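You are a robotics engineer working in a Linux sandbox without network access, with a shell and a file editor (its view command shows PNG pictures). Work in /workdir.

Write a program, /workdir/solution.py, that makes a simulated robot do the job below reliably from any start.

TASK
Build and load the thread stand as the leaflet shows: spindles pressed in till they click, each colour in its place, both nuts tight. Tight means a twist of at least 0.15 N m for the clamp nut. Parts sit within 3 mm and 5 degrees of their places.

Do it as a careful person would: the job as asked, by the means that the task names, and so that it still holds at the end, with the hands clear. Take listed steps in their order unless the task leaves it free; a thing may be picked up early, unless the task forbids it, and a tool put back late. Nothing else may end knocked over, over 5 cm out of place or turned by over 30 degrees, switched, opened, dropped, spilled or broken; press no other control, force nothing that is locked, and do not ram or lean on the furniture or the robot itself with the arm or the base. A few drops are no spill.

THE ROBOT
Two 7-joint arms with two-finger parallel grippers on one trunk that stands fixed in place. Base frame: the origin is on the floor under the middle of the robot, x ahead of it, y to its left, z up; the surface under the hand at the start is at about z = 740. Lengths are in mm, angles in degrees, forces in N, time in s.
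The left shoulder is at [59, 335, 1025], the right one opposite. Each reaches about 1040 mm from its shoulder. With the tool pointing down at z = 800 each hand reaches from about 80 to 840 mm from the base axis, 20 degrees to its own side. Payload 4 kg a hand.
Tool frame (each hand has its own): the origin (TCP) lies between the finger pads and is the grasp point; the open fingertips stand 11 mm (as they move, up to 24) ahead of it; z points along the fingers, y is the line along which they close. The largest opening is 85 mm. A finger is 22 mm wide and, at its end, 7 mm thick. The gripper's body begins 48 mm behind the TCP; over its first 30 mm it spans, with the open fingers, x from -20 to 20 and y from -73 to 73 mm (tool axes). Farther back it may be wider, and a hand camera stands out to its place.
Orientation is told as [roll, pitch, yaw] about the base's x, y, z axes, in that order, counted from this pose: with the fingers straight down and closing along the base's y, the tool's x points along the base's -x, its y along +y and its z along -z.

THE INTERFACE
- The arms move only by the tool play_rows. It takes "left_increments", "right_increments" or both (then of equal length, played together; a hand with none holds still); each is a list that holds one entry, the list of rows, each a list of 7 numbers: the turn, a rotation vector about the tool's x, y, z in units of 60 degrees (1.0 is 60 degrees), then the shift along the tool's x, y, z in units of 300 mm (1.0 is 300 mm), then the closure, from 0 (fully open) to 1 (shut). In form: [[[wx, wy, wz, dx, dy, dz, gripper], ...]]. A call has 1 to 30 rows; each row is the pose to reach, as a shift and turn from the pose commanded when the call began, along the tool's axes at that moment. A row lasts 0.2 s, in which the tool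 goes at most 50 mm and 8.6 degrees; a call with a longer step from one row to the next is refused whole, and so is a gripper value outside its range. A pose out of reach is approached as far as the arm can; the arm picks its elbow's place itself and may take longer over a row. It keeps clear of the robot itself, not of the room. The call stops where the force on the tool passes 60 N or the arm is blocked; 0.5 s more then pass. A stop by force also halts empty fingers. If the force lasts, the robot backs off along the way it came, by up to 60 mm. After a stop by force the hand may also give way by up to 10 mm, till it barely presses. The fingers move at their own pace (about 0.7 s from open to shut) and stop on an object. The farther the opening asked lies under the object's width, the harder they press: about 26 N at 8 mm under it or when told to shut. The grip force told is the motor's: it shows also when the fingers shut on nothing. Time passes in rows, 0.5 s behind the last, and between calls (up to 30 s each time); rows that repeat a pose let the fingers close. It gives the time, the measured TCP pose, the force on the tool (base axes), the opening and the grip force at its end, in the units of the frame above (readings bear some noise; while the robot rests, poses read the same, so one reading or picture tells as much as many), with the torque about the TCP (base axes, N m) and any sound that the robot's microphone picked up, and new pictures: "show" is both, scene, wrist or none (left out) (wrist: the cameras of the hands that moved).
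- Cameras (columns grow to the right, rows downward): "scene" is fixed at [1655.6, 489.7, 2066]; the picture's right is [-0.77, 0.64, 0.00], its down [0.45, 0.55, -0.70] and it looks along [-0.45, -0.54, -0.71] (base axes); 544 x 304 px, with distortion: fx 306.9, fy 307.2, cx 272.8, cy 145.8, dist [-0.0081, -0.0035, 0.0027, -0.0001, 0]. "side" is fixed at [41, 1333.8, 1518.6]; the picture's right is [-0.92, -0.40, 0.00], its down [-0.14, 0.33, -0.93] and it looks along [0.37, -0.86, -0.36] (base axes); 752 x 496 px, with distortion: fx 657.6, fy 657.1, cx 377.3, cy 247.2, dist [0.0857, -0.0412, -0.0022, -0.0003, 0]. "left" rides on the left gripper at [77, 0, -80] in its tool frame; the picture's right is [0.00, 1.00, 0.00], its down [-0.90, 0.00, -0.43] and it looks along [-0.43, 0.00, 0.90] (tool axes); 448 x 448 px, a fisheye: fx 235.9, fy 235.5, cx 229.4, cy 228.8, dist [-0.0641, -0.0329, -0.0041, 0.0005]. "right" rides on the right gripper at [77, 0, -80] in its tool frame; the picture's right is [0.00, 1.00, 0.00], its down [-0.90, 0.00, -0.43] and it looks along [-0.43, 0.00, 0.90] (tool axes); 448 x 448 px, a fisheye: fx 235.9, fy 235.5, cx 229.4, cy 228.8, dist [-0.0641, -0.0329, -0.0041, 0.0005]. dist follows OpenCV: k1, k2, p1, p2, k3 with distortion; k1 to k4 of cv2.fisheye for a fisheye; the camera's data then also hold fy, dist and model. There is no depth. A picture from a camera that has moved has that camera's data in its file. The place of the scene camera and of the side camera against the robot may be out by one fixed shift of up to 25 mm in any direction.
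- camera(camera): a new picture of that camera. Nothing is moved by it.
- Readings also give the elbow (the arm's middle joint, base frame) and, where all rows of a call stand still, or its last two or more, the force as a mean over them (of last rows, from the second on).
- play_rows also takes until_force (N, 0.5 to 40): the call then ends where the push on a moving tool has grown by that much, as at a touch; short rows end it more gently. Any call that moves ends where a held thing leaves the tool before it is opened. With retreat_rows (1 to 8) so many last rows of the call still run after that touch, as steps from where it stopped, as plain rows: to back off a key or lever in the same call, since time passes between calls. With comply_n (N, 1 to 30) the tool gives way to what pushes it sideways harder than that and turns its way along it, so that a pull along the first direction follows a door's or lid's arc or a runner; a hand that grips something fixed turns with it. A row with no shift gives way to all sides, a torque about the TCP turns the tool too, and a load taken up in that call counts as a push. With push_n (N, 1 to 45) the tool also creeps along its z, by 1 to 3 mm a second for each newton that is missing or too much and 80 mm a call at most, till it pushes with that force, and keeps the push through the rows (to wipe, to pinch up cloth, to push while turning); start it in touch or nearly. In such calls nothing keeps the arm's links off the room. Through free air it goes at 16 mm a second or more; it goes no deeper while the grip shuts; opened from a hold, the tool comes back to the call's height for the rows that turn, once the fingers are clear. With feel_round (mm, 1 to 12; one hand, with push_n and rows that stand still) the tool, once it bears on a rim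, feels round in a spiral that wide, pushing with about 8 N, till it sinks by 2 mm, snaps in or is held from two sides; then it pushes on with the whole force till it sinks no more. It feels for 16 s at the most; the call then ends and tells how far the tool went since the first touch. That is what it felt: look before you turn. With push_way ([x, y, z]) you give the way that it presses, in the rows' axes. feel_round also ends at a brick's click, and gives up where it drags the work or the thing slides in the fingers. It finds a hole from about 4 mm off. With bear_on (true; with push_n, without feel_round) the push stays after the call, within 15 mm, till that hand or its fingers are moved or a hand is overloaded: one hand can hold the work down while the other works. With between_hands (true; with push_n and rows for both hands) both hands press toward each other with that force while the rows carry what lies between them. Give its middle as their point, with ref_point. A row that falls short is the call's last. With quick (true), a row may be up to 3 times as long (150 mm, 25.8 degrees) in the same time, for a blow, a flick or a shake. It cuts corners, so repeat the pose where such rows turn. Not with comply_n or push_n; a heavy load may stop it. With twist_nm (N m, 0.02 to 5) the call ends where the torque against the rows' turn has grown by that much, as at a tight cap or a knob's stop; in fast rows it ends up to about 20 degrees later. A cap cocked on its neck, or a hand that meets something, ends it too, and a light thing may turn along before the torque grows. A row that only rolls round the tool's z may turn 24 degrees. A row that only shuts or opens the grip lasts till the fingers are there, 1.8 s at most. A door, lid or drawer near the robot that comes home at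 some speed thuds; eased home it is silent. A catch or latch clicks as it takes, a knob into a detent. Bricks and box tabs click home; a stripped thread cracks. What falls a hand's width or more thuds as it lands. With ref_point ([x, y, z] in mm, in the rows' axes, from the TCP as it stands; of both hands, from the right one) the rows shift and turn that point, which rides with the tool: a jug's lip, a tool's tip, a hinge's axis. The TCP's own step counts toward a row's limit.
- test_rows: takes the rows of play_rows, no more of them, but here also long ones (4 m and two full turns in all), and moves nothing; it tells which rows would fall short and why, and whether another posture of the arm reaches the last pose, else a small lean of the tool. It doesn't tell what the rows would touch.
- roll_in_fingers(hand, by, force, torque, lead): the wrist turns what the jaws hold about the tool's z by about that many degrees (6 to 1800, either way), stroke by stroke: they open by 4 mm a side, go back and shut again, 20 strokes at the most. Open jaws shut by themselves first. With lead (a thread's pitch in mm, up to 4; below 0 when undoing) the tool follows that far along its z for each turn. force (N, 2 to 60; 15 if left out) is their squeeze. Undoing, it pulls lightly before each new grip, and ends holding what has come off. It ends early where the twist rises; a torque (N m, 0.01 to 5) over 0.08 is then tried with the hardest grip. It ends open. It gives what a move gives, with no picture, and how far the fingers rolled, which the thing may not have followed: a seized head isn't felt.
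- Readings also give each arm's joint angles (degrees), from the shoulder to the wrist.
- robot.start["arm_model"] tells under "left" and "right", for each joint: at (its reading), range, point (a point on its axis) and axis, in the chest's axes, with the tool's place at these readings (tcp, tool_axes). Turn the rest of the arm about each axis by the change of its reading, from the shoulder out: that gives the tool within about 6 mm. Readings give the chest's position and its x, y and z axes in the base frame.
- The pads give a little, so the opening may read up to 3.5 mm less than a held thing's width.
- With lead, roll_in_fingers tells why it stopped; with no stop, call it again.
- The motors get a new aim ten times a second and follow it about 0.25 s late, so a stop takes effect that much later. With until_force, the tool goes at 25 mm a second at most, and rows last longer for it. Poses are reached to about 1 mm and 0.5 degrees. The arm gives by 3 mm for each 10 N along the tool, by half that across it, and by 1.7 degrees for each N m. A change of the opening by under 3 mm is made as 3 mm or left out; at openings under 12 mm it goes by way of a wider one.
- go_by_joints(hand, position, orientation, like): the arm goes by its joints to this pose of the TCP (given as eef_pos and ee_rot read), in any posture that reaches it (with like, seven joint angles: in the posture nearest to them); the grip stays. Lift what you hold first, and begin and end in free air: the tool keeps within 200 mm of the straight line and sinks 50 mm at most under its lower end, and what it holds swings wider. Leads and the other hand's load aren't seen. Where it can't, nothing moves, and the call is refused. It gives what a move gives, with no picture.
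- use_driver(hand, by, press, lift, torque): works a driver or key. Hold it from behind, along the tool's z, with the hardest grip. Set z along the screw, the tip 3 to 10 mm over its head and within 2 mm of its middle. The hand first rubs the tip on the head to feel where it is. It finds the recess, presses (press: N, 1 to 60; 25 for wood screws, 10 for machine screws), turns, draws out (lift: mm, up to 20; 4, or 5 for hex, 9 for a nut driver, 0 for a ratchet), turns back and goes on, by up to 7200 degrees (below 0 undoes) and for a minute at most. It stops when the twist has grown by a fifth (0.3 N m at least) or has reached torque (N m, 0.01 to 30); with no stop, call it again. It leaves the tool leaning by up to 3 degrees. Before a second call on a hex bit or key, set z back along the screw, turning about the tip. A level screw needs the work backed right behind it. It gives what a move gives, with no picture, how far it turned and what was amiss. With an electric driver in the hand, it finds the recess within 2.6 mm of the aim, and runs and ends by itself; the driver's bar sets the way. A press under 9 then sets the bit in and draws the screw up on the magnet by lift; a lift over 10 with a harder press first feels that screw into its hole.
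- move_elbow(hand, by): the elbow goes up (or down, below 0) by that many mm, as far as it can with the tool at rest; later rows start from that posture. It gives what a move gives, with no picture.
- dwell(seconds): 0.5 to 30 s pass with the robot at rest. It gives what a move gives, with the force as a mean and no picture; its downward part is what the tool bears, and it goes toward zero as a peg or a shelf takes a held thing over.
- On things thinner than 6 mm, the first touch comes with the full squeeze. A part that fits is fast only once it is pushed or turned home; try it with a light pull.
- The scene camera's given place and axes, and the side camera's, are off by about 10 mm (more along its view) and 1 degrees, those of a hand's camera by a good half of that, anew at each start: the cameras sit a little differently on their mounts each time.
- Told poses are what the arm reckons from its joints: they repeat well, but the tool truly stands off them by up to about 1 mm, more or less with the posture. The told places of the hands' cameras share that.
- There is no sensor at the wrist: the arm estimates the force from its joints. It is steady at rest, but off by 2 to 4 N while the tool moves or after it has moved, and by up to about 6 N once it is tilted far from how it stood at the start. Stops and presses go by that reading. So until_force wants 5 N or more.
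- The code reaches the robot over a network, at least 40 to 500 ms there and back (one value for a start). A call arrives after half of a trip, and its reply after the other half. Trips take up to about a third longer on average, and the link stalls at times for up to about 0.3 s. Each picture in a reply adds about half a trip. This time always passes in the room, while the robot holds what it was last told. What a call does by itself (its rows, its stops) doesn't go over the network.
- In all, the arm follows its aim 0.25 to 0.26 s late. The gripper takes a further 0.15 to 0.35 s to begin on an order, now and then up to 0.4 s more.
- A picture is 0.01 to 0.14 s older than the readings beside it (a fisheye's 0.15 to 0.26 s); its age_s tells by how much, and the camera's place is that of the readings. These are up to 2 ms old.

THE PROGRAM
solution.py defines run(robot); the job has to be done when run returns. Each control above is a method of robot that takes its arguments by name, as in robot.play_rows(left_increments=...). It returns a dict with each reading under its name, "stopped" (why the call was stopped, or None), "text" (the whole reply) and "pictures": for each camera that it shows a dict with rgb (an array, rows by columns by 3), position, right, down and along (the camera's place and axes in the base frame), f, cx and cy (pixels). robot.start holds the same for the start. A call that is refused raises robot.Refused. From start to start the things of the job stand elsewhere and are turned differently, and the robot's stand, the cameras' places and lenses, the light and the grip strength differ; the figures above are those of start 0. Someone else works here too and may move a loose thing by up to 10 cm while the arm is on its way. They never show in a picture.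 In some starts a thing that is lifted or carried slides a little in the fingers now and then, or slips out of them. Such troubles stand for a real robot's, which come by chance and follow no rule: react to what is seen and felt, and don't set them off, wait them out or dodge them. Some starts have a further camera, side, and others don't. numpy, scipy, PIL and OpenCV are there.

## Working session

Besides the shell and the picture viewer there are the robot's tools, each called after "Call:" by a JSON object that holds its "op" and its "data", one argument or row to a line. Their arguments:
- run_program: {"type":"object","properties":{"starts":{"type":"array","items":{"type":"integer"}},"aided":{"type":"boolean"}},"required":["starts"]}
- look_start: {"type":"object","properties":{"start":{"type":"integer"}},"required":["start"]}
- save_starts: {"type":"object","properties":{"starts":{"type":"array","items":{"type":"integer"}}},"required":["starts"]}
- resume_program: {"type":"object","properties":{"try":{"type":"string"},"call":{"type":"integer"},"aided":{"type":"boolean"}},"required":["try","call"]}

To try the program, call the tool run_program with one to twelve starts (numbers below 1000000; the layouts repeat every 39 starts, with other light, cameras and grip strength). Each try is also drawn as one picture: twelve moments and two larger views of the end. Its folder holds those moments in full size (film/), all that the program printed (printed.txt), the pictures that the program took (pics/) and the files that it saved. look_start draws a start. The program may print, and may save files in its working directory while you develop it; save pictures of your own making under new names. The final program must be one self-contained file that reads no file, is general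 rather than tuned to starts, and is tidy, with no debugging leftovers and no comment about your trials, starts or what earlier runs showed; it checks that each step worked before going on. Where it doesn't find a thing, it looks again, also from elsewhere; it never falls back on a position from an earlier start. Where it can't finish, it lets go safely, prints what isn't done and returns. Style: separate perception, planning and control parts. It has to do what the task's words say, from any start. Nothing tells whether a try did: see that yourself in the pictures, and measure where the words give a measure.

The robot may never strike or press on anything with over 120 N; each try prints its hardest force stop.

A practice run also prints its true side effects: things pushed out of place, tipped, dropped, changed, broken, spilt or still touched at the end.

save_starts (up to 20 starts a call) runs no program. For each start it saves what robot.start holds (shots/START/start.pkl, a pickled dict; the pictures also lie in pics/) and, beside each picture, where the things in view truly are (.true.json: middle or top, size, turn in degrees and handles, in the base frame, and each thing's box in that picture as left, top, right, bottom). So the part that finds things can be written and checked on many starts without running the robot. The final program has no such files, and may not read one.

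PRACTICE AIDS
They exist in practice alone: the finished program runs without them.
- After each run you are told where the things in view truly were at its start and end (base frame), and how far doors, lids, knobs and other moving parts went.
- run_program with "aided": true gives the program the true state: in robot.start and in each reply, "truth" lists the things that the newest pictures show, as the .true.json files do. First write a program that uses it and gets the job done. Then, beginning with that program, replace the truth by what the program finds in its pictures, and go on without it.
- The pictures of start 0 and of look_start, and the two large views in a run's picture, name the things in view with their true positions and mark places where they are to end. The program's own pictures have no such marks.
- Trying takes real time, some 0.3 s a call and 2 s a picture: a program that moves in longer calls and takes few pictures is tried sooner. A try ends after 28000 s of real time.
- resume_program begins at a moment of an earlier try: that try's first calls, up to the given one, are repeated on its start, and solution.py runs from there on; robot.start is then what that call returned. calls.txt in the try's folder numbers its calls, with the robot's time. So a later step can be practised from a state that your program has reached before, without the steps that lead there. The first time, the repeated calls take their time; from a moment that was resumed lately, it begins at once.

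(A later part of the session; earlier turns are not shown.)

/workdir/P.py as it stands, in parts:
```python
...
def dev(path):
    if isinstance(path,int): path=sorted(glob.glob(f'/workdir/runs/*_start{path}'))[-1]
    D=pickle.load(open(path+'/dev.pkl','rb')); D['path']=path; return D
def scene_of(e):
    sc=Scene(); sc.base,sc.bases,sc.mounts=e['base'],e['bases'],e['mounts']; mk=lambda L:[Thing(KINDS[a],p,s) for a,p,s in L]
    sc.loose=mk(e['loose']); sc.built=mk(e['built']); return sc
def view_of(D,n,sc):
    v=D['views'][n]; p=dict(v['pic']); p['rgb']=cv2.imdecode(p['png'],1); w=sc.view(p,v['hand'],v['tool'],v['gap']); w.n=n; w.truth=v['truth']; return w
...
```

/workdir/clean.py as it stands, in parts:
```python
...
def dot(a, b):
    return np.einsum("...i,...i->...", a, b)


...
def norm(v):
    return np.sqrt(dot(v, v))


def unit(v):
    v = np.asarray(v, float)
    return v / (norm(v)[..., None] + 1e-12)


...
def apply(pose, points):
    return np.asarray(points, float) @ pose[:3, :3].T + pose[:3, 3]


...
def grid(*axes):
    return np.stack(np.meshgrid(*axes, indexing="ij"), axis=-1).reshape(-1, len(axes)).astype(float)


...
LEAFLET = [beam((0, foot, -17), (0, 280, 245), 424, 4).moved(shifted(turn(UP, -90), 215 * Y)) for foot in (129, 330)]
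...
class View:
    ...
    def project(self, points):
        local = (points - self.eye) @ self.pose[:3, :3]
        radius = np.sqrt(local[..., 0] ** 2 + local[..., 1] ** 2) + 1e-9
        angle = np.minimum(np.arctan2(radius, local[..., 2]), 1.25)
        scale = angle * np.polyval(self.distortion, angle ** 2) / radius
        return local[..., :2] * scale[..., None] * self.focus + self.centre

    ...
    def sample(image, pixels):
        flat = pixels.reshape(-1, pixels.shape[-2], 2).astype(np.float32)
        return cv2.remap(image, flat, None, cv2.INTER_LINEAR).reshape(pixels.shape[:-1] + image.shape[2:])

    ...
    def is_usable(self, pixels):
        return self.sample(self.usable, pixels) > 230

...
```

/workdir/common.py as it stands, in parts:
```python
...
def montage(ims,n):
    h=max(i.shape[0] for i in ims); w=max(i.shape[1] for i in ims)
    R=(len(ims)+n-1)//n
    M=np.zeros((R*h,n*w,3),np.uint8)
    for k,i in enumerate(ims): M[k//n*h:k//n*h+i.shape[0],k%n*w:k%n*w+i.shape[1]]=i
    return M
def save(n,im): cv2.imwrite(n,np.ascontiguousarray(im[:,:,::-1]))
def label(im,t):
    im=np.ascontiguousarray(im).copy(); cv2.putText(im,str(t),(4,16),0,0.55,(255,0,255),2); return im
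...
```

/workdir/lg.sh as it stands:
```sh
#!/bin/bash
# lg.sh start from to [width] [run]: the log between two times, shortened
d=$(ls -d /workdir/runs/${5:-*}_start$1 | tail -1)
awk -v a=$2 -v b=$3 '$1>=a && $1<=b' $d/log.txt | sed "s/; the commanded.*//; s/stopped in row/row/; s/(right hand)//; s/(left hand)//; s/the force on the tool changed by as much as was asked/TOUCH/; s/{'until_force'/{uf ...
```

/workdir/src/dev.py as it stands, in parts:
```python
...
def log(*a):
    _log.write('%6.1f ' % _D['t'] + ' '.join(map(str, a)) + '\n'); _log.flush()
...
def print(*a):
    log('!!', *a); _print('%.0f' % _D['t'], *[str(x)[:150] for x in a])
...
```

Call:
{"op": "run_program", "data": {
  "starts": [39,46,47,49,50,54,55,57,63,66],
  "aided": true
}}

```text
start 39: the program ran to its end; ended at 1282 s after 418 calls; force stops 0; side effects: none; picture: runs/020_start39/film.png
truly, at the start (base frame, mm): red mini cone middle [403.0, 362.0, 786.0], turned -179.0 degrees; yellow mini cone middle [591.0, 358.0, 786.0], turned 175.0 degrees; blue mini cone middle [491.0, 198.0, 786.0], turned 175.0 degrees; green mini cone middle [473.0, 259.0, 786.0], turned 80.0 degrees; white mini cone middle [333.0, 278.0, 786.0], turned -95.0 degrees; purple mini cone middle [492.0, 126.0, 786.0], turned -39.0 degrees; square post middle [570.0, -295.0, 836.0], turned -90.0 degrees; square post middle [570.0, -375.0, 836.0], turned -90.0 degrees; thread guide bar middle [352.0, -65.0, 766.0], turned -90.0 degrees; spare bobbin middle [308.0, 127.0, 758.0], turned 171.0 degrees; cone spindle middle [649.0, -349.0, 764.0], turned 177.0 degrees; cone spindle middle [345.0, -250.0, 764.0], turned -154.0 degrees; cone spindle middle [599.0, -458.0, 764.0], turned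 100.0 degrees; cone spindle middle [624.0, -198.0, 764.0], turned -68.0 degrees; cone spindle middle [375.0, -459.0, 764.0], turned 28.0 degrees; cone spindle middle [296.0, -393.0, 758.0], turned 98.0 degrees
truly, at the end (base frame, mm): red mini cone middle [546.0, 7.0, 808.0], turned 22.0 degrees; yellow mini cone middle [545.0, -64.0, 808.0], turned 105.0 degrees; blue mini cone middle [546.0, -137.0, 808.0], turned -175.0 degrees; green mini cone middle [465.0, 8.0, 808.0], turned -20.0 degrees; white mini cone middle [466.0, -64.0, 808.0], turned 145.0 degrees; purple mini cone middle [465.0, -137.0, 808.0], turned -109.0 degrees; square post middle [505.0, 63.0, 840.0], turned 89.0 degrees; square post middle [505.0, -193.0, 840.0], turned -91.0 degrees; thread guide bar middle [505.0, -65.0, 910.0], turned -90.0 degrees; spare bobbin middle [446.0, -193.0, 770.0], turned -9.0 degrees; cone spindle middle [465.0, -65.0, 789.0], turned 30.0 degrees; cone spindle middle [545.0, -65.0, 789.0], turned 110.0 degrees; cone spindle middle [545.0, -137.0, 789.0], turned 38.0 degrees; cone spindle middle [465.0, 7.0, 789.0], turned 77.0 degrees; cone spindle middle [545.0, 7.0, 789.0], turned 88.0 degrees; cone spindle middle [465.0, -137.0, 789.0], turned 37.0 degrees

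start 46: the program ran to its end; ended at 1258 s after 417 calls; force stops 0; side effects: none; picture: runs/020_start46/film.png
truly, at the start (base frame, mm): red mini cone middle [679.0, 258.0, 786.0], turned 8.0 degrees; yellow mini cone middle [590.0, 223.0, 786.0], turned -141.0 degrees; blue mini cone middle [540.0, 298.0, 786.0], turned 70.0 degrees; green mini cone middle [567.0, 381.0, 786.0], turned -111.0 degrees; white mini cone middle [401.0, 334.0, 786.0], turned 0.0 degrees; purple mini cone middle [472.0, 386.0, 786.0], turned -148.0 degrees; square post middle [670.0, -245.0, 836.0], turned -90.0 degrees; square post middle [670.0, -325.0, 836.0], turned -90.0 degrees; thread guide bar middle [452.0, -15.0, 766.0], turned -90.0 degrees; spare bobbin middle [496.0, 219.0, 758.0], turned -11.0 degrees; cone spindle middle [385.0, -252.0, 758.0], turned 110.0 degrees; cone spindle middle [656.0, -188.0, 764.0], turned -168.0 degrees; cone spindle middle [579.0, -427.0, 764.0], turned -84.0 degrees; cone spindle middle [407.0, -370.0, 764.0], turned -159.0 degrees; cone spindle middle [644.0, -413.0, 764.0], turned 3.0 degrees; cone spindle middle [734.0, -174.0, 764.0], turned -101.0 degrees
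truly, at the end (base frame, mm): red mini cone middle [646.0, 57.0, 808.0], turned 48.0 degrees; yellow mini cone middle [644.0, -14.0, 808.0], turned -21.0 degrees; blue mini cone middle [645.0, -86.0, 808.0], turned -110.0 degrees; green mini cone middle [565.0, 58.0, 808.0], turned -19.0 degrees; white mini cone middle [566.0, -14.0, 808.0], turned -69.0 degrees; purple mini cone middle [564.0, -87.0, 808.0], turned -58.0 degrees; square post middle [605.0, 113.0, 840.0], turned -1.0 degrees; square post middle [605.0, -143.0, 840.0], turned -91.0 degrees; thread guide bar middle [606.0, -16.0, 910.0], turned 90.0 degrees; spare bobbin middle [547.0, -143.0, 770.0], turned -167.0 degrees; cone spindle middle [565.0, -87.0, 789.0], turned 60.0 degrees; cone spindle middle [565.0, -15.0, 789.0], turned 38.0 degrees; cone spindle middle [645.0, -87.0, 789.0], turned 40.0 degrees; cone spindle middle [645.0, -15.0, 789.0], turned 70.0 degrees; cone spindle middle [645.0, 57.0, 789.0], turned 70.0 degrees; cone spindle middle [565.0, 57.0, 789.0], turned 66.0 degrees

start 47: the program ran to its end; ended at 1366 s after 456 calls; force stops 0; side effects: none; picture: runs/020_start47/film.png
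truly, at the start (base frame, mm): red mini cone middle [471.0, 344.0, 786.0], turned 93.0 degrees; yellow mini cone middle [384.0, 378.0, 786.0], turned 30.0 degrees; blue mini cone middle [525.0, 455.0, 786.0], turned -74.0 degrees; green mini cone middle [644.0, 291.0, 786.0], turned 16.0 degrees; white mini cone middle [607.0, 497.0, 786.0], turned -19.0 degrees; purple mini cone middle [479.0, 271.0, 786.0], turned 108.0 degrees; square post middle [620.0, -145.0, 836.0], turned -90.0 degrees; square post middle [620.0, -225.0, 836.0], turned -90.0 degrees; thread guide bar middle [402.0, 85.0, 766.0], turned -90.0 degrees; spare bobbin middle [429.0, 491.0, 758.0], turned 30.0 degrees; cone spindle middle [644.0, -261.0, 764.0], turned 166.0 degrees; cone spindle middle [464.0, -330.0, 764.0], turned -105.0 degrees; cone spindle middle [445.0, -136.0, 771.0], turned 88.0 degrees; cone spindle middle [710.0, -60.0, 764.0], turned -49.0 degrees; cone spindle middle [669.0, -151.0, 764.0], turned 162.0 degrees; cone spindle middle [335.0, -296.0, 758.0], turned 58.0 degrees
truly, at the end (base frame, mm): red mini cone middle [595.0, 158.0, 808.0], turned -117.0 degrees; yellow mini cone middle [595.0, 85.0, 808.0], turned 80.0 degrees; blue mini cone middle [595.0, 14.0, 808.0], turned 76.0 degrees; green mini cone middle [516.0, 158.0, 808.0], turned -54.0 degrees; white mini cone middle [515.0, 86.0, 808.0], turned 92.0 degrees; purple mini cone middle [516.0, 13.0, 808.0], turned 178.0 degrees; square post middle [555.0, 214.0, 840.0], turned -90.0 degrees; square post middle [555.0, -43.0, 840.0], turned -91.0 degrees; thread guide bar middle [555.0, 85.0, 910.0], turned -90.0 degrees; spare bobbin middle [497.0, -42.0, 770.0], turned 29.0 degrees; cone spindle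 middle [595.0, 85.0, 789.0], turned -177.0 degrees; cone spindle middle [595.0, 157.0, 789.0], turned 99.0 degrees; cone spindle middle [595.0, 13.0, 789.0], turned 27.0 degrees; cone spindle middle [515.0, 157.0, 789.0], turned 177.0 degrees; cone spindle middle [515.0, 85.0, 789.0], turned 28.0 degrees; clamp nut middle [555.0, -43.0, 920.0], turned -103.0 degrees
1109 Setback with the right nut: it is not where it was seen

start 49: the program ran to its end; ended at 1600 s after 501 calls; force stops 0; side effects: none; picture: runs/020_start49/film.png
truly, at the start (base frame, mm): red mini cone middle [333.0, 433.0, 786.0], turned 53.0 degrees; yellow mini cone middle [498.0, 226.0, 786.0], turned -135.0 degrees; blue mini cone middle [551.0, 311.0, 786.0], turned -90.0 degrees; green mini cone middle [363.0, 248.0, 786.0], turned -23.0 degrees; white mini cone middle [486.0, 401.0, 786.0], turned 149.0 degrees; purple mini cone middle [342.0, 339.0, 786.0], turned 57.0 degrees; square post middle [570.0, -195.0, 836.0], turned -90.0 degrees; square post middle [570.0, -275.0, 836.0], turned -90.0 degrees; thread guide bar middle [352.0, 35.0, 766.0], turned -90.0 degrees; spare bobbin middle [475.0, 306.0, 758.0], turned -94.0 degrees; cone spindle middle [393.0, -142.0, 764.0], turned 2.0 degrees; cone spindle middle [518.0, -301.0, 764.0], turned -172.0 degrees; cone spindle middle [649.0, -198.0, 764.0], turned -41.0 degrees; cone spindle middle [634.0, -119.0, 764.0], turned 13.0 degrees; cone spindle middle [300.0, -288.0, 758.0], turned 78.0 degrees; cone spindle middle [390.0, -383.0, 764.0], turned -76.0 degrees
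truly, at the end (base frame, mm): red mini cone middle [544.0, 108.0, 808.0], turned -97.0 degrees; yellow mini cone middle [544.0, 36.0, 808.0], turned -5.0 degrees; blue mini cone middle [544.0, -36.0, 808.0], turned 31.0 degrees; green mini cone middle [465.0, 107.0, 808.0], turned -53.0 degrees; white mini cone middle [464.0, 36.0, 808.0], turned 9.0 degrees; purple mini cone middle [464.0, -37.0, 808.0], turned -143.0 degrees; square post middle [505.0, -93.0, 840.0], turned -1.0 degrees; square post middle [505.0, 163.0, 840.0], turned -91.0 degrees; thread guide bar middle [505.0, 35.0, 910.0], turned -90.0 degrees; spare bobbin middle [447.0, -92.0, 770.0], turned -54.0 degrees; cone spindle middle [545.0, -37.0, 789.0], turned 56.0 degrees; cone spindle middle [465.0, -37.0, 789.0], turned 145.0 degrees; cone spindle middle [465.0, 35.0, 789.0], turned 129.0 degrees; cone spindle middle [545.0, 107.0, 789.0], turned 68.0 degrees; cone spindle middle [465.0, 107.0, 789.0], turned 52.0 degrees; cone spindle middle [545.0, 35.0, 789.0], turned 42.0 degrees
967 Setback with the left post: the left hand did not get there: stopped in row 7 (left hand): the held thing left the tool; the commanded pose is now the

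start 50: the program ran to its end; ended at 1312 s after 417 calls; force stops 0; side effects: none; picture: runs/020_start50/film.png
truly, at the start (base frame, mm): red mini cone middle [532.0, 348.0, 786.0], turned 75.0 degrees; yellow mini cone middle [435.0, 344.0, 786.0], turned 40.0 degrees; blue mini cone middle [379.0, 197.0, 786.0], turned -77.0 degrees; green mini cone middle [398.0, 414.0, 786.0], turned 17.0 degrees; white mini cone middle [273.0, 359.0, 786.0], turned -60.0 degrees; purple mini cone middle [353.0, 293.0, 786.0], turned -114.0 degrees; square post middle [520.0, -245.0, 836.0], turned -90.0 degrees; square post middle [520.0, -325.0, 836.0], turned -90.0 degrees; thread guide bar middle [302.0, -15.0, 766.0], turned -90.0 degrees; spare bobbin middle [530.0, 271.0, 758.0], turned -33.0 degrees; cone spindle middle [600.0, -225.0, 764.0], turned -146.0 degrees; cone spindle middle [519.0, -385.0, 764.0], turned -63.0 degrees; cone spindle middle [392.0, -403.0, 764.0], turned 164.0 degrees; cone spindle middle [242.0, -331.0, 764.0], turned -175.0 degrees; cone spindle middle [335.0, -199.0, 764.0], turned -23.0 degrees; cone spindle middle [603.0, -321.0, 764.0], turned 49.0 degrees
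truly, at the end (base frame, mm): red mini cone middle [494.0, 58.0, 808.0], turned -165.0 degrees; yellow mini cone middle [494.0, -14.0, 808.0], turned 180.0 degrees; blue mini cone middle [494.0, -87.0, 808.0], turned 103.0 degrees; green mini cone middle [416.0, 58.0, 808.0], turned 48.0 degrees; white mini cone middle [414.0, -15.0, 808.0], turned 130.0 degrees; purple mini cone middle [414.0, -86.0, 808.0], turned 46.0 degrees; square post middle [455.0, 113.0, 840.0], turned 179.0 degrees; square post middle [455.0, -143.0, 840.0], turned -92.0 degrees; thread guide bar middle [455.0, -15.0, 910.0], turned -90.0 degrees; spare bobbin middle [397.0, -142.0, 770.0], turned 9.0 degrees; cone spindle middle [495.0, -15.0, 789.0], turned 81.0 degrees; cone spindle middle [495.0, -87.0, 789.0], turned 62.0 degrees; cone spindle middle [415.0, 57.0, 789.0], turned 76.0 degrees; cone spindle middle [495.0, 57.0, 789.0], turned 69.0 degrees; cone spindle middle [415.0, -87.0, 789.0], turned 17.0 degrees; cone spindle middle [415.0, -15.0, 789.0], turned 39.0 degrees

start 54: the program ran to its end; ended at 1631 s after 548 calls; force stops 0; side effects: none; picture: runs/020_start54/film.png
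truly, at the start (base frame, mm): red mini cone middle [323.0, 457.0, 786.0], turned 140.0 degrees; yellow mini cone middle [294.0, 338.0, 786.0], turned 61.0 degrees; blue mini cone middle [471.0, 258.0, 786.0], turned 119.0 degrees; green mini cone middle [400.0, 397.0, 786.0], turned -108.0 degrees; white mini cone middle [471.0, 417.0, 786.0], turned -86.0 degrees; purple mini cone middle [540.0, 442.0, 786.0], turned -106.0 degrees; square post middle [520.0, -195.0, 836.0], turned -90.0 degrees; square post middle [520.0, -275.0, 836.0], turned -90.0 degrees; thread guide bar middle [302.0, 35.0, 766.0], turned -90.0 degrees; spare bobbin middle [413.0, 297.0, 758.0], turned 166.0 degrees; cone spindle middle [302.0, -327.0, 764.0], turned 53.0 degrees; cone spindle middle [603.0, -225.0, 764.0], turned 164.0 degrees; cone spindle middle [454.0, -399.0, 759.0], turned 54.0 degrees; cone spindle middle [381.0, -387.0, 762.0], turned 23.0 degrees; cone spindle middle [597.0, -77.0, 764.0], turned -112.0 degrees; cone spindle middle [513.0, -374.0, 764.0], turned -164.0 degrees
truly, at the end (base frame, mm): red mini cone middle [494.0, 106.0, 808.0], turned 70.0 degrees; yellow mini cone middle [494.0, 35.0, 808.0], turned 133.0 degrees; blue mini cone middle [494.0, -38.0, 808.0], turned 141.0 degrees; green mini cone middle [415.0, 106.0, 808.0], turned -158.0 degrees; white mini cone middle [414.0, 34.0, 808.0], turned 82.0 degrees; purple mini cone middle [414.0, -38.0, 808.0], turned -144.0 degrees; square post middle [455.0, 163.0, 840.0], turned 89.0 degrees; square post middle [455.0, -93.0, 840.0], turned -1.0 degrees; thread guide bar middle [456.0, 36.0, 910.0], turned -90.0 degrees; spare bobbin middle [397.0, -94.0, 770.0], turned -5.0 degrees;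 cone spindle middle [495.0, 35.0, 789.0], turned -145.0 degrees; cone spindle middle [415.0, 107.0, 789.0], turned -122.0 degrees; cone spindle middle [415.0, -37.0, 789.0], turned -89.0 degrees; cone spindle middle [415.0, 35.0, 789.0], turned -99.0 degrees; cone spindle middle [495.0, 107.0, 789.0], turned 83.0 degrees; cone spindle middle [495.0, -37.0, 789.0], turned -108.0 degrees
588 Setback with the bobbin: the fingers did not get hold of it
803 Setback with the white cone: the left hand did not get there: stopped in row 7 (left hand): the held thing left the tool; the commanded pose is now th
838 Setback with the white cone: the left hand did not get there: stopped in row 5 (left hand): the held thing left the tool; the commanded pose is now th
919 Setback with the purple cone: the left hand did not get there: stopped in row 19 (left hand): the held thing left the tool; the commanded pose is now 
1049 Setback with the right post: it has slid in the fingers

start 55: the program ran to its end; ended at 1421 s after 464 calls; force stops 0; side effects: none; picture: runs/020_start55/film.png
truly, at the start (base frame, mm): red mini cone middle [278.0, 202.0, 786.0], turned -4.0 degrees; yellow mini cone middle [347.0, 149.0, 786.0], turned 57.0 degrees; blue mini cone middle [516.0, 360.0, 786.0], turned -44.0 degrees; green mini cone middle [431.0, 414.0, 759.0], turned 166.0 degrees; white mini cone middle [280.0, 316.0, 786.0], turned 68.0 degrees; purple mini cone middle [490.0, 208.0, 786.0], turned 63.0 degrees; square post middle [520.0, -295.0, 836.0], turned -90.0 degrees; square post middle [520.0, -375.0, 836.0], turned -90.0 degrees; thread guide bar middle [302.0, -65.0, 766.0], turned -90.0 degrees; spare bobbin middle [228.0, -76.0, 746.0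], turned 81.0 degrees; cone spindle middle [237.0, -318.0, 758.0], turned 88.0 degrees; cone spindle middle [605.0, -363.0, 764.0], turned -150.0 degrees; cone spindle middle [509.0, -445.0, 764.0], turned 32.0 degrees; cone spindle middle [613.0, -230.0, 764.0], turned 5.0 degrees; cone spindle middle [583.0, -449.0, 764.0], turned -46.0 degrees; cone spindle middle [392.0, -466.0, 764.0], turned 153.0 degrees
truly, at the end (base frame, mm): red mini cone middle [494.0, 6.0, 808.0], turned 56.0 degrees; yellow mini cone middle [495.0, -66.0, 808.0], turned -5.0 degrees; blue mini cone middle [495.0, -137.0, 808.0], turned -75.0 degrees; green mini cone middle [415.0, 7.0, 808.0], turned -168.0 degrees; white mini cone middle [414.0, -66.0, 808.0], turned -92.0 degrees; purple mini cone middle [415.0, -137.0, 808.0], turned 63.0 degrees; square post middle [455.0, 63.0, 840.0], turned 88.0 degrees; square post middle [455.0, -193.0, 840.0], turned -91.0 degrees; thread guide bar middle [456.0, -64.0, 910.0], turned -90.0 degrees; spare bobbin middle [397.0, -193.0, 770.0], turned 150.0 degrees; cone spindle middle [415.0, -137.0, 789.0], turned 6.0 degrees; cone spindle middle [495.0, -137.0, 789.0], turned -18.0 degrees; cone spindle middle [495.0, -65.0, 789.0], turned -148.0 degrees; cone spindle middle [415.0, 7.0, 789.0], turned 56.0 degrees; cone spindle middle [495.0, 7.0, 789.0], turned 60.0 degrees; cone spindle middle [415.0, -65.0, 789.0], turned -80.0 degrees
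721 Setback with the yellow cone: the left hand did not get there: stopped in row 4 (left hand): the held thing left the tool; the commanded pose is now t
724 Setback with the yellow cone: the left hand did not get there: stopped in row 3 (left hand): the held thing left the tool; the commanded pose is now t

start 57: the program ran to its end; ended at 1340 s after 405 calls; force stops 0; side effects: none; picture: runs/020_start57/film.png
truly, at the start (base frame, mm): red mini cone middle [501.0, 270.0, 786.0], turned -178.0 degrees; yellow mini cone middle [643.0, 304.0, 786.0], turned -9.0 degrees; blue mini cone middle [561.0, 120.0, 786.0], turned -19.0 degrees; green mini cone middle [346.0, 138.0, 786.0], turned -157.0 degrees; white mini cone middle [431.0, 289.0, 786.0], turned 161.0 degrees; purple mini cone middle [476.0, 209.0, 786.0], turned 91.0 degrees; square post middle [620.0, -345.0, 836.0], turned -90.0 degrees; square post middle [620.0, -425.0, 836.0], turned -90.0 degrees; thread guide bar middle [402.0, -115.0, 766.0], turned -90.0 degrees; spare bobbin middle [421.0, 95.0, 758.0], turned -155.0 degrees; cone spindle middle [402.0, -332.0, 764.0], turned 107.0 degrees; cone spindle middle [417.0, -402.0, 764.0], turned -66.0 degrees; cone spindle middle [368.0, -512.0, 764.0], turned -14.0 degrees; cone spindle middle [361.0, -429.0, 764.0], turned -58.0 degrees; cone spindle middle [568.0, -410.0, 771.0], turned -154.0 degrees; cone spindle middle [658.0, -308.0, 764.0], turned 18.0 degrees
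truly, at the end (base frame, mm): red mini cone middle [595.0, -42.0, 808.0], turned 2.0 degrees; yellow mini cone middle [596.0, -115.0, 808.0], turned -170.0 degrees; blue mini cone middle [596.0, -187.0, 808.0], turned -10.0 degrees; green mini cone middle [514.0, -43.0, 808.0], turned -127.0 degrees; white mini cone middle [516.0, -114.0, 808.0], turned 51.0 degrees; purple mini cone middle [515.0, -188.0, 808.0], turned 125.0 degrees; square post middle [555.0, 13.0, 840.0], turned -91.0 degrees; square post middle [555.0, -243.0, 840.0], turned -91.0 degrees; thread guide bar middle [556.0, -115.0, 910.0], turned -90.0 degrees; spare bobbin middle [497.0, -242.0, 770.0], turned 131.0 degrees; cone spindle middle [595.0, -187.0, 789.0], turned -40.0 degrees; cone spindle middle [515.0, -43.0, 789.0], turned -34.0 degrees; cone spindle middle [595.0, -43.0, 789.0], turned 59.0 degrees; cone spindle middle [595.0, -115.0, 789.0], turned 8.0 degrees; cone spindle middle [515.0, -115.0, 789.0], turned -8.0 degrees; cone spindle middle [515.0, -187.0, 789.0], turned -168.0 degrees

start 63: the program ran to its end; ended at 1484 s after 487 calls; force stops 0; side effects: none; picture: runs/020_start63/film.png
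truly, at the start (base frame, mm): red mini cone middle [447.0, 408.0, 786.0], turned 172.0 degrees; yellow mini cone middle [361.0, 315.0, 786.0], turned -137.0 degrees; blue mini cone middle [551.0, 203.0, 786.0], turned 119.0 degrees; green mini cone middle [444.0, 342.0, 786.0], turned -2.0 degrees; white mini cone middle [597.0, 404.0, 786.0], turned 90.0 degrees; purple mini cone middle [411.0, 182.0, 786.0], turned -56.0 degrees; square post middle [570.0, -245.0, 836.0], turned -90.0 degrees; square post middle [570.0, -325.0, 836.0], turned -90.0 degrees; thread guide bar middle [352.0, -15.0, 766.0], turned -90.0 degrees; spare bobbin middle [349.0, 382.0, 758.0], turned 14.0 degrees; cone spindle middle [286.0, -276.0, 758.0], turned 97.0 degrees; cone spindle middle [629.0, -119.0, 764.0], turned -134.0 degrees; cone spindle middle [666.0, -303.0, 764.0], turned -91.0 degrees; cone spindle middle [567.0, -203.0, 764.0], turned 49.0 degrees; cone spindle middle [578.0, -403.0, 764.0], turned -23.0 degrees; cone spindle middle [303.0, -213.0, 764.0], turned -2.0 degrees
truly, at the end (base frame, mm): red mini cone middle [545.0, 58.0, 808.0], turned 22.0 degrees; yellow mini cone middle [545.0, -14.0, 808.0], turned 153.0 degrees; blue mini cone middle [546.0, -87.0, 808.0], turned -121.0 degrees; green mini cone middle [465.0, 57.0, 808.0], turned -32.0 degrees; white mini cone middle [465.0, -14.0, 808.0], turned -101.0 degrees; purple mini cone middle [466.0, -86.0, 808.0], turned 134.0 degrees; square post middle [505.0, -143.0, 840.0], turned -92.0 degrees; square post middle [505.0, 113.0, 840.0], turned 90.0 degrees; thread guide bar middle [505.0, -16.0, 910.0], turned -90.0 degrees; spare bobbin middle [448.0, -143.0, 770.0], turned 24.0 degrees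; cone spindle middle [465.0, 57.0, 789.0], turned 159.0 degrees; cone spindle middle [545.0, -15.0, 789.0], turned -149.0 degrees; cone spindle middle [465.0, -15.0, 789.0], turned 81.0 degrees; cone spindle middle [465.0, -87.0, 789.0], turned -148.0 degrees; cone spindle middle [545.0, 57.0, 789.0], turned 160.0 degrees; cone spindle middle [545.0, -87.0, 789.0], turned 140.0 degrees
213 Setback with spindle 1: the right hand did not get there: stopped in row 18 (right hand): the held thing left the tool; the commanded pose is now the 
466 Setback with spindle 5: the right hand did not get there: stopped in row 13 (right hand): the held thing left the tool; the commanded pose is now the 
626 Setback with the bobbin: the fingers did not get hold of it
926 Setback with the left post: the right hand did not get there: stopped in row 4 (right hand): the held thing left the tool; the commanded pose is now t

start 66: the program ran to its end; ended at 1398 s after 450 calls; force stops 0; side effects: none; picture: runs/020_start66/film.png
truly, at the start (base frame, mm): red mini cone middle [457.0, 388.0, 786.0], turned 91.0 degrees; yellow mini cone middle [647.0, 333.0, 786.0], turned -20.0 degrees; blue mini cone middle [593.0, 462.0, 759.0], turned 8.0 degrees; green mini cone middle [442.0, 314.0, 786.0], turned 163.0 degrees; white mini cone middle [496.0, 200.0, 786.0], turned 171.0 degrees; purple mini cone middle [595.0, 194.0, 786.0], turned -25.0 degrees; square post middle [670.0, -245.0, 836.0], turned -90.0 degrees; square post middle [670.0, -325.0, 836.0], turned -90.0 degrees; thread guide bar middle [452.0, -15.0, 766.0], turned -90.0 degrees; spare bobbin middle [591.0, 318.0, 758.0], turned -22.0 degrees; cone spindle middle [674.0, -389.0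, 764.0], turned 65.0 degrees; cone spindle middle [408.0, -359.0, 764.0], turned 68.0 degrees; cone spindle middle [721.0, -239.0, 764.0], turned -137.0 degrees; cone spindle middle [579.0, -403.0, 764.0], turned -61.0 degrees; cone spindle middle [736.0, -339.0, 764.0], turned 130.0 degrees; cone spindle middle [439.0, -409.0, 764.0], turned -127.0 degrees
truly, at the end (base frame, mm): red mini cone middle [646.0, 56.0, 808.0], turned -79.0 degrees; yellow mini cone middle [646.0, -16.0, 808.0], turned -131.0 degrees; blue mini cone middle [645.0, -88.0, 808.0], turned -132.0 degrees; green mini cone middle [565.0, 57.0, 808.0], turned 115.0 degrees; white mini cone middle [566.0, -15.0, 808.0], turned 141.0 degrees; purple mini cone middle [565.0, -88.0, 808.0], turned -95.0 degrees; square post middle [605.0, 113.0, 840.0], turned -91.0 degrees; square post middle [605.0, -143.0, 840.0], turned -92.0 degrees; thread guide bar middle [606.0, -14.0, 910.0], turned 90.0 degrees; spare bobbin middle [547.0, -143.0, 770.0], turned -112.0 degrees; cone spindle middle [565.0, -15.0, 789.0], turned -147.0 degrees; cone spindle middle [645.0, -15.0, 789.0], turned 69.0 degrees; cone spindle middle [565.0, -87.0, 789.0], turned 86.0 degrees; cone spindle middle [645.0, 57.0, 789.0], turned 89.0 degrees; cone spindle middle [565.0, 57.0, 789.0], turned -147.0 degrees; cone spindle middle [645.0, -87.0, 789.0], turned -145.0 degrees
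498 Setback with spindle 6: the right hand did not get there: stopped in row 13 (right hand): the held thing left the tool; the commanded pose is now the 
729 Setback with the green cone: the left hand did not get there: stopped in row 5 (left hand): the held thing left the tool; the commanded pose is now th
```

```bash
cd /workdir; for s in 39 46 47 49 50 54 55 57 63 66; do f=runs/020_start$s/log.txt; echo "$s go_by $(grep -c '> go_b' $f) elbow $(grep -c '> move' $f) detours $(grep -c detour $f) $(tail -1 $f) | $(grep '> roll' $f | sed -E "s/.*\[([0-9.-]+),([0-9.-]+),([0-9.]+)\] \[.*rolled: *-?([0-9]+).*(twist|strokes).*/\4 z\3 \5;/; s/.*\[([0-9.-]+),([0-9.-]+),([0-9.]+)\] \[.*rolled: *-?([0-9]+).*/\4 z\3;/" | cut -c1-60| tr '\n' ' ')"; done; python3 - <<'E'
import re,glob,numpy as np
for f in sorted(glob.glob('runs/020*/log.txt')):
    E=[(float(m[3]),float(m[1]),float(m[2])*(1 if ' l ' in l[:22] else -1),l[:7]) for l in open(f) for m in [re.search(r'E\[(-?\d+),(-?\d+),(\d+)\]',l)] if m]
    print(f[5:17],'lowest',min(E),'nearest',min(E,key=lambda e:np.hypot(e[1],e[2])))
E
```

```text
39 go_by 2 elbow 0 detours 4 1282.2 END real 2479 | 1030 z1324 strokes; 900 z1324 strokes; 245 z1331 twist; 910 z1360 strokes; 720 z1362 strokes; 502 z1381 twist; 
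46 go_by 2 elbow 0 detours 4 1258.0 END real 2527 | 910 z1298 strokes; 710 z1305 strokes; 553 z1333 twist; 870 z1322 strokes; 890 z1326 strokes; 399 z1342 twist; 
47 go_by 4 elbow 0 detours 5 1365.7 END real 2842 | 1000 z1346 strokes; 720 z1342 strokes; 450 z1377 twist; 770 z1324 strokes; 710 z1330 strokes; 681 z1342 twist; 
49 go_by 2 elbow 0 detours 9 1599.7 END real 3289 | 810 z1261 strokes; 910 z1261 strokes; 450 z1263 twist; 870 z1362 strokes; 720 z1359 strokes; 579 z1387 twist; 
50 go_by 2 elbow 0 detours 5 1311.9 END real 2778 | 850 z1315 strokes; 890 z1321 strokes; 425 z1329 twist; 900 z1343 strokes; 720 z1337 strokes; 578 z1408 twist; 
54 go_by 2 elbow 0 detours 6 1631.3 END real 3108 | 1010 z1295 strokes; 730 z1292 strokes; 459 z1303 twist; 1030 z1397 strokes; 770 z1347 strokes; 373 z1397 twist; 
55 go_by 2 elbow 0 detours 4 1421.3 END real 2796 | 890 z1348 strokes; 720 z1346 strokes; 553 z1356 twist; 950 z1338 strokes; 720 z1335 strokes; 502 z1399 twist; 
57 go_by 1 elbow 0 detours 4 1339.8 END real 2853 | 900 z1319 strokes; 730 z1316 strokes; 541 z1325 twist; 780 z1359 strokes; 720 z1357 strokes; 656 z1382 twist; 
63 go_by 6 elbow 0 detours 3 1484.2 END real 2826 | 1030 z1351 strokes; 750 z1338 strokes; 398 z1390 twist; 1010 z1359 strokes; 720 z1361 strokes; 425 z1394 twist; 
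66 go_by 1 elbow 0 detours 5 1397.6 END real 2733 | 860 z1312 strokes; 720 z1308 strokes; 579 z1336 twist; 820 z1331 strokes; 720 z1328 strokes; 630 z1346 twist; 
020_start39/ lowest (1152.0, 304.0, 12.0, ' 265.5 ') nearest (1348.0, 154.0, 77.0, ' 549.6 ')
020_start46/ lowest (1127.0, 126.0, -73.0, ' 226.9 ') nearest (1127.0, 126.0, -73.0, ' 226.9 ')
020_start47/ lowest (1117.0, 216.0, -50.0, ' 285.1 ') nearest (1232.0, 151.0, -25.0, ' 239.3 ')
020_start49/ lowest (1033.0, 298.0, 677.0, ' 211.8 ') nearest (1303.0, 48.0, 14.0, ' 587.4 ')
020_start50/ lowest (1184.0, 384.0, 547.0, ' 401.6 ') nearest (1328.0, 42.0, 39.0, ' 470.7 ')
020_start54/ lowest (1103.0, 471.0, 379.0, ' 294.7 ') nearest (1347.0, 160.0, 78.0, '1569.7 ')
020_start55/ lowest (1055.0, 440.0, 507.0, ' 386.8 ') nearest (1252.0, 100.0, -22.0, ' 338.8 ')
020_start57/ lowest (1092.0, 282.0, 681.0, ' 555.2 ') nearest (1223.0, 196.0, -15.0, ' 203.5 ')
020_start63/ lowest (1076.0, 271.0, 690.0, ' 554.2 ') nearest (1263.0, 142.0, -7.0, ' 360.7 ')
020_start66/ lowest (1080.0, 364.0, 616.0, ' 352.2 ') nearest (1210.0, 206.0, -18.0, ' 701.0 ')
```

```bash
cd /workdir && ./lg.sh 47 1095 1150 150 | head -24; echo; ./lg.sh 54 575 615 150 | head -22; echo; ./lg.sh 63 612 650 150 | head -20; echo; ./lg.sh 55 712 745 150 | head -20
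```

```text
1098.8 > roll l 0 {by: 1800, lead: 0.8, torque: 0.25} [555.4,215,942.6] [1,1,110] F [-3,1,2] gap 37.6 E[290,328,1377] [fingers rolled: 450, strokes: 5
1100.2 l 1 [555.4,215,942.6] [1,1,110] F [-3,1,2] gap 40.3 
1101.8 l 4 [555.3,215.9,1013] [1,1,110] F [-1,-1,1] gap 40.7 
1103.5 l 1 [555.4,215.9,1012.6] [1,1,110] F [-1,-1,1] gap 85.1 
1103.5 PLAN the right nut: nut left direct cost 4 from [439,-229,758] tilt 0 tool 0 0 hold [-0,0,28] w 26 40 40 0.3s
1108.8 l 20 [440.4,-229.4,849.1] [0,0,0] F [-2,0,0] gap 85.1 E[330,61,1203] 
1108.8 recheck False nut view 108 0.74 moved [0,0,0] no truth
1108.8 !! Setback with the right nut: it is not where it was seen
1114.8 l 24 [328.7,479.7,1099.7] [0,0,90] F [-1,1,1] gap 85.1 E[53,334,1446] 
1118.5 r 15 [407.7,-248.8,937.1] [5,-18,-16] F [1,-2,0] gap 85.1 E[91,-326,1444] 
1121.9 r 12 [510.8,-212.4,931.2] [-14,-14,-73] F [-1,-0,0] gap 85.1 E[289,-209,1356] 
1125.4 r 13 [423.1,-354.9,912.8] [-19,0,-150] F [2,0,0] gap 85.1 E[255,-329,1398] 
1125.4 search [nut] [439,-229,752] [190,190] views 109 3 0s
1125.4 found nut [439,-229,758] 0.58 tilt 0 no truth
1133 r 30 [468.5,-227.9,882.1] [-6,-12,-7] F [-1,-2,-2] gap 85.1 E[219,-283,1412] 
1135.2 r 8 [476,-208.8,876.7] [-5,-19,16] F [-2,-2,-0] gap 85.1 
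1140 r 19 [477.5,-272.7,870.3] [-14,-14,-73] F [-1,0,-1] gap 85.1 E[289,-226,1362] 
1145.8 r 24 [382.7,-240.2,870.7] [-14,-14,167] F [0,-1,-0] gap 85.1 E[240,-254,1397] 
1145.8 search [nut] [439,-229,758] [44,44] views 112 3 0s
1145.8 found nut [439,-229,758] 0.64 tilt 0 no truth
1145.8 PLAN the right nut: nut right direct cost 4.4 from [439,-229,758] tilt 0 tool 0 0 hold [-0,0,28] w 26 40 40 0.3s
1149 r 7 [439.8,-228.5,850.4] [-0,-0,-180] F [0,-0,-0] gap 85.1 
1149 recheck True nut view 115 0.76 moved [-0.2,-0.2,0] no truth

 578.8 l 16 [412.5,296.1,848.8] [0,-0,180] F [-0,1,-0] gap 85.3 E[228,321,1411] 
 578.8 recheck True bobbin view 69 0.82 moved [-0.3,0.4,0] true-seen [0.7,0.6,-0.3] tilt 0/0
 581 l 1 [412.6,296.1,849] [0,-0,180] F [-0,1,-0] gap 34.3 
 582.2 l 2 [411.7,296.7,813] [0,0,-180] F [0,2,0] gap 34.8 
 584.2 l 9 {uf: 10} [412.6,296.3,801] [0,0,-180] F [-0,-1,-1] gap 34.3 ["row 6 : TOUCH
 585.9 l 4 [412.2,296.3,871.2] [0,0,-180] F [0,1,-2] gap 34.3 
 587.5 l 1 [412.3,296.4,870.9] [0,-0,-180] F [0,1,-2] gap 85.3 
 587.5 !! Setback with the bobbin: the fingers did not get hold of it
 594.2 l 27 [381.6,316.3,937.3] [-5,-18,16] F [-1,1,1] gap 85.3 E[53,333,1446] 
 599.5 l 20 [460.4,457,890.7] [10,16,91] F [-0,0,-1] gap 85.3 E[265,471,1364] 
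 604.6 l 19 [539.2,210.4,899.4] [17,9,2] F [1,1,-1] gap 85.3 E[361,296,1317] 
 604.6 recheck True yellow cone view 71 0.93 moved [-0,0,0] true-seen [0.9,0.6,-0.3] tilt 0/0
 604.6 recheck False blue cone view 73 0.79 moved [0,0,0] true-seen [-58.4,-11.7,-0.3] tilt 0/0
 604.6 recheck False blue cone view 72 0.79 moved [0,0,0] true-seen [-58.4,-11.7,-0.3] tilt 0/0
 604.6 recheck False blue cone view 71 0.79 moved [0,0,0] true-seen [-58.4,-11.7,-0.3] tilt 0/0
 604.6 recheck True green cone view 72 0.72 moved [0.2,-0.1,-0] true-seen [0.5,0.4,-0.3] tilt 0/0
 604.6 search [blue cone, bobbin] [412,296,752] [190,190] views 71 3 3s
 604.6 found blue cone [411,245,786] 0.79 tilt 0 true-seen [0.7,0.6,-0.3] tilt 0/0
 604.6 found bobbin [412,296,758] 0.65 tilt 0 true-seen [0.6,0.8,-0.3] tilt 0/0
 612.6 l 9 [441.1,206.6,902.8] [10,-16,-32] F [-1,1,0] gap 85.3 

 612.3 l 28 [354.1,391.1,849.5] [0,-10,-120] F [-0,0,-1] gap 85.1 E[249,290,1399] 
 612.3 recheck True bobbin view 70 0.77 moved [-0,0.3,0] true-seen [-0.6,-0.5,-0] tilt 0/0
 614.8 l 1 [354.2,391.1,849.6] [0,-10,-120] F [-0,-0,-1] gap 34.6 
 616 l 2 [355,391.1,814.3] [-0,-10,-120] F [0,-0,0] gap 34.6 
 618.5 l 9 {uf: 10} [351.5,385.8,780.2] [-0,-10,-120] F [-0,-3,-0] gap 34.6 
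 620.1 l 1 [351.7,385.7,780.3] [0,-10,-120] F [0,-2,-2] gap 0 
 622 l 1 [351.7,385.6,780.3] [0,-10,-120] F [0,-2,-3] gap 35 
 623.7 l 4 [354.3,391.3,850.1] [0,-10,-120] F [-1,-2,-1] gap 35 
 625.5 l 1 [354.4,391.3,849.6] [0,-10,-120] F [-2,-2,-1] gap 85.1 
 625.5 !! Setback with the bobbin: the fingers did not get hold of it
 631.4 l 23 [318.9,402.4,936.6] [-5,-18,16] F [-2,0,-2] gap 85.1 E[117,166,1408] 
 634.5 l 8 [473.2,488.1,893.6] [-14,14,14] F [-2,-1,-1] gap 85.1 
 641.8 l 30 [348.8,248.4,905.6] [-19,5,-131] F [-0,1,-3] gap 85.1 E[177,198,1407] 
 643.1 l 3 [345.5,241.7,906.4] [-19,5,-136] F [-0,-0,-2] gap 85.1 
 643.1 recheck True yellow cone view 74 0.91 moved [0.2,0,0] true-seen [-0.9,-0.5,-0] tilt 0/0
 643.1 recheck True red cone view 73 0.81 moved [-0,0.7,-0] true-seen [-0.5,-1.1,0] tilt 0/0
 643.1 recheck True green cone view 74 0.81 moved [0,-0.3,0] true-seen [-0.6,-0.6,-0] tilt 0/0
 643.1 search [bobbin] [350,383,752] [190,190] views 72 3 1s
 643.1 found bobbin [320,376,758] 0.76 tilt 0 true-seen [-0.5,-1.4,-0] tilt 0/0
 646.5 l 1 [345.3,241.8,918.6] [-19,5,-136] F [-0,-2,-2] gap 85.1 

 712 l 1 [347.7,142.7,866.9] [0,-10,100] F [-3,-0,1] gap 52.4 
 713.1 l 2 [348.4,143.1,831.1] [0,-10,100] F [-3,1,0] gap 52.4 
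 715.6 l 9 {uf: 10} [346.9,149.2,797.2] [0,-10,100] F [-2,1,1] gap 52.4 
 717.5 l 1 [346.9,149.2,797.4] [0,-10,100] F [-2,0,2] gap 39.6 
 719.3 l 30 [356.7,133.2,842.2] [-2,-9,111] F [-6,-0,13] gap 22 E[239,234,1393] [row 4 : the held thing left the tool
 720.6 l 3 [356.9,133.1,842.5] [-2,-9,111] F [-5,-0,12] gap 21.6 
 720.6 !! Setback with the yellow cone: the left hand did not get there: row 4 : the held thing left the tool
 720.6 PLAN DROP OFF yellow cone left detour to [322,160,753] tilt 0 cost 0.8 from [347,149,786] tilt 0 tool 10 10 hold [-0.1,0,45.3] w 38.5 52.5 52.5
 722.1 l 6 [333.7,151.4,858.5] [-1,-10,117] F [-1,-1,2] gap 0 [row 3 : the held thing left the tool
 723.5 l 3 [333.7,151.6,858.5] [-1,-10,117] F [-2,-1,3] gap 0 
 723.5 !! Setback with the yellow cone: the left hand did not get there: row 3 : the held thing left the tool
 725.2 l 1 [333.6,151.6,858.4] [-1,-10,117] F [-2,-1,3] gap 52.4 
 726.8 l 4 [335.7,145.5,929.1] [-1,-10,117] F [-1,-1,1] gap 52.4 
 728.4 l 1 [335.9,145.8,927.6] [-1,-10,117] F [-2,1,1] gap 85.1 
 734.4 l 24 [303,132,936.8] [5,-18,-16] F [-2,-2,0] gap 85.1 E[85,329,1445] 
 737.7 l 11 [449.8,274.5,891.1] [-10,16,28] F [-1,0,1] gap 85.1 E[263,414,1384] 
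 741.1 l 11 [457.1,46.6,894.6] [14,14,-13] F [-4,-1,2] gap 85.1 E[339,194,1309] 
 741.1 search [yellow cone] [334,151,752] [190,190] views 93 3 1s
 741.1 found yellow cone [356,139,786] 0.88 tilt 0 true-seen [0.5,0.4,-0.1] tilt 0/0
 741.1 PLAN the yellow cone: yellow cone left direct cost 0.4 from [356,139,786] tilt 0 tool 10 10 hold [-0.5,0,45.2] w 38.5 52.5 52.5 0.5s
```

View /workdir/runs/020_start54/film.png

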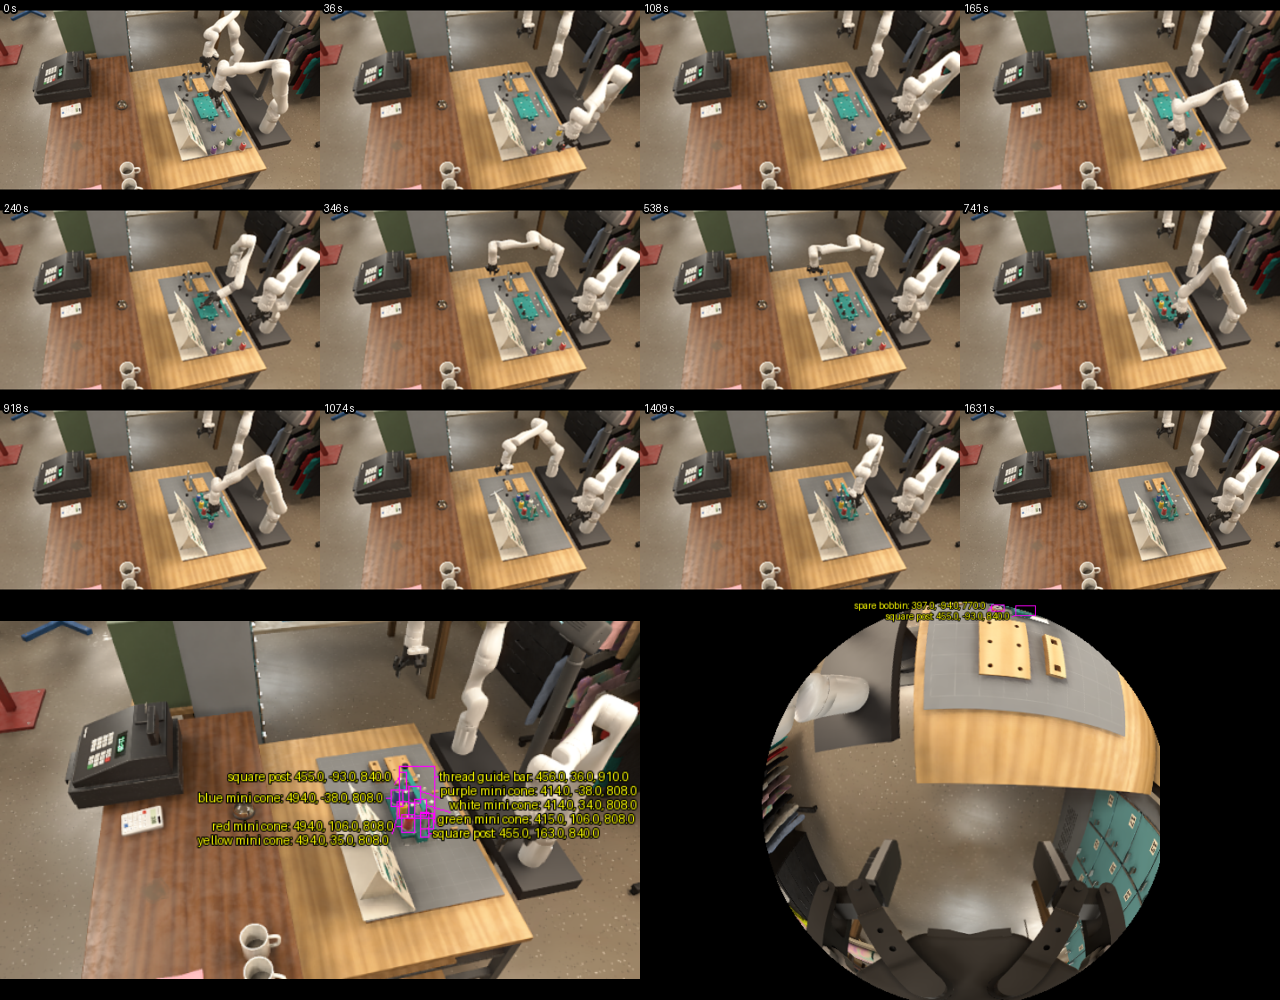

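```bash
cd /workdir && ls; ls v | head -50
```

```text
P.py
ba.py
build.sh
cal0.pkl
cal12.pkl
cal12b.pkl
clean.py
common.py
e1.py
e2.py
e3.py
e4.py
e5.py
e6.py
e7.py
keep_clean_018.py
lg.sh
mk.sh
mock.py
mock0.py
off.pkl
old
pics
runs
shots
show.py
solution.py
src
start0
sub.py
t1.py
t10.py
t11.py
t12.py
t13.py
t14.py
t15.py
t16.py
t17.py
t18.py
t19.py
t2.py
t20.py
t21.py
t22.py
t23.py
t24.py
t25.py
t26.py
t27.py
t28.py
t29.py
t3.py
t30.py
t31.py
t32.py
t33.py
t34.py
t35.py
t36.py
t37.py
t38.py
t39.py
t4.py
t40.py
t41.py
t42.py
t43.py
t44.py
t45.py
t46.py
t47.py
t48.py
t49.py
t5.py
t50.py
t51.py
t52.py
t53.py
t54.py
t55.py
t6.py
t7.py
t8.py
t9.py
tmp
v
a.png
b.png
leaf.png
left.png
m0.png
m1.png
plan.png
right.png
scene.png
side.png
```

```bash
cd /workdir && cat > t56.py <<'E'
from P import *
ims=[]
for s in (39,46,47,49,50,54,55,57,63,66):
    D=dev(s); e=[e for e in D['events'] if e['name']=='plan'][0]; sc=scene_of(e)
    F=sc.base@LEAFLET[0].pose; h=LEAFLET[0].half
    pts=apply(F,grid(np.linspace(h[2],-h[2],300),np.linspace(-h[0],h[0],420),(0,))[:,[1,2,0]]).reshape(300,420,3)
    best=None
    for n,v in enumerate(D['views']):
        w=view_of(D,n,sc); px=w.project(pts[::20,::20]); c=apply(F,(0,0,0)); q=w.is_usable(px).mean()*abs(dot(unit(w.eye-c),F[:3,1]))/norm(w.eye-c)
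        if best is None or q>best[0]: best=(q,w)
    w=best[1]; ims.append(label(w.sample(w.rgb,w.project(pts))[:,::-1].copy(),s))
save('v/a.png',montage(ims[:9],3))
E
OMP_NUM_THREADS=1 timeout 300 python3 t56.py
```

```text
(no output)
```

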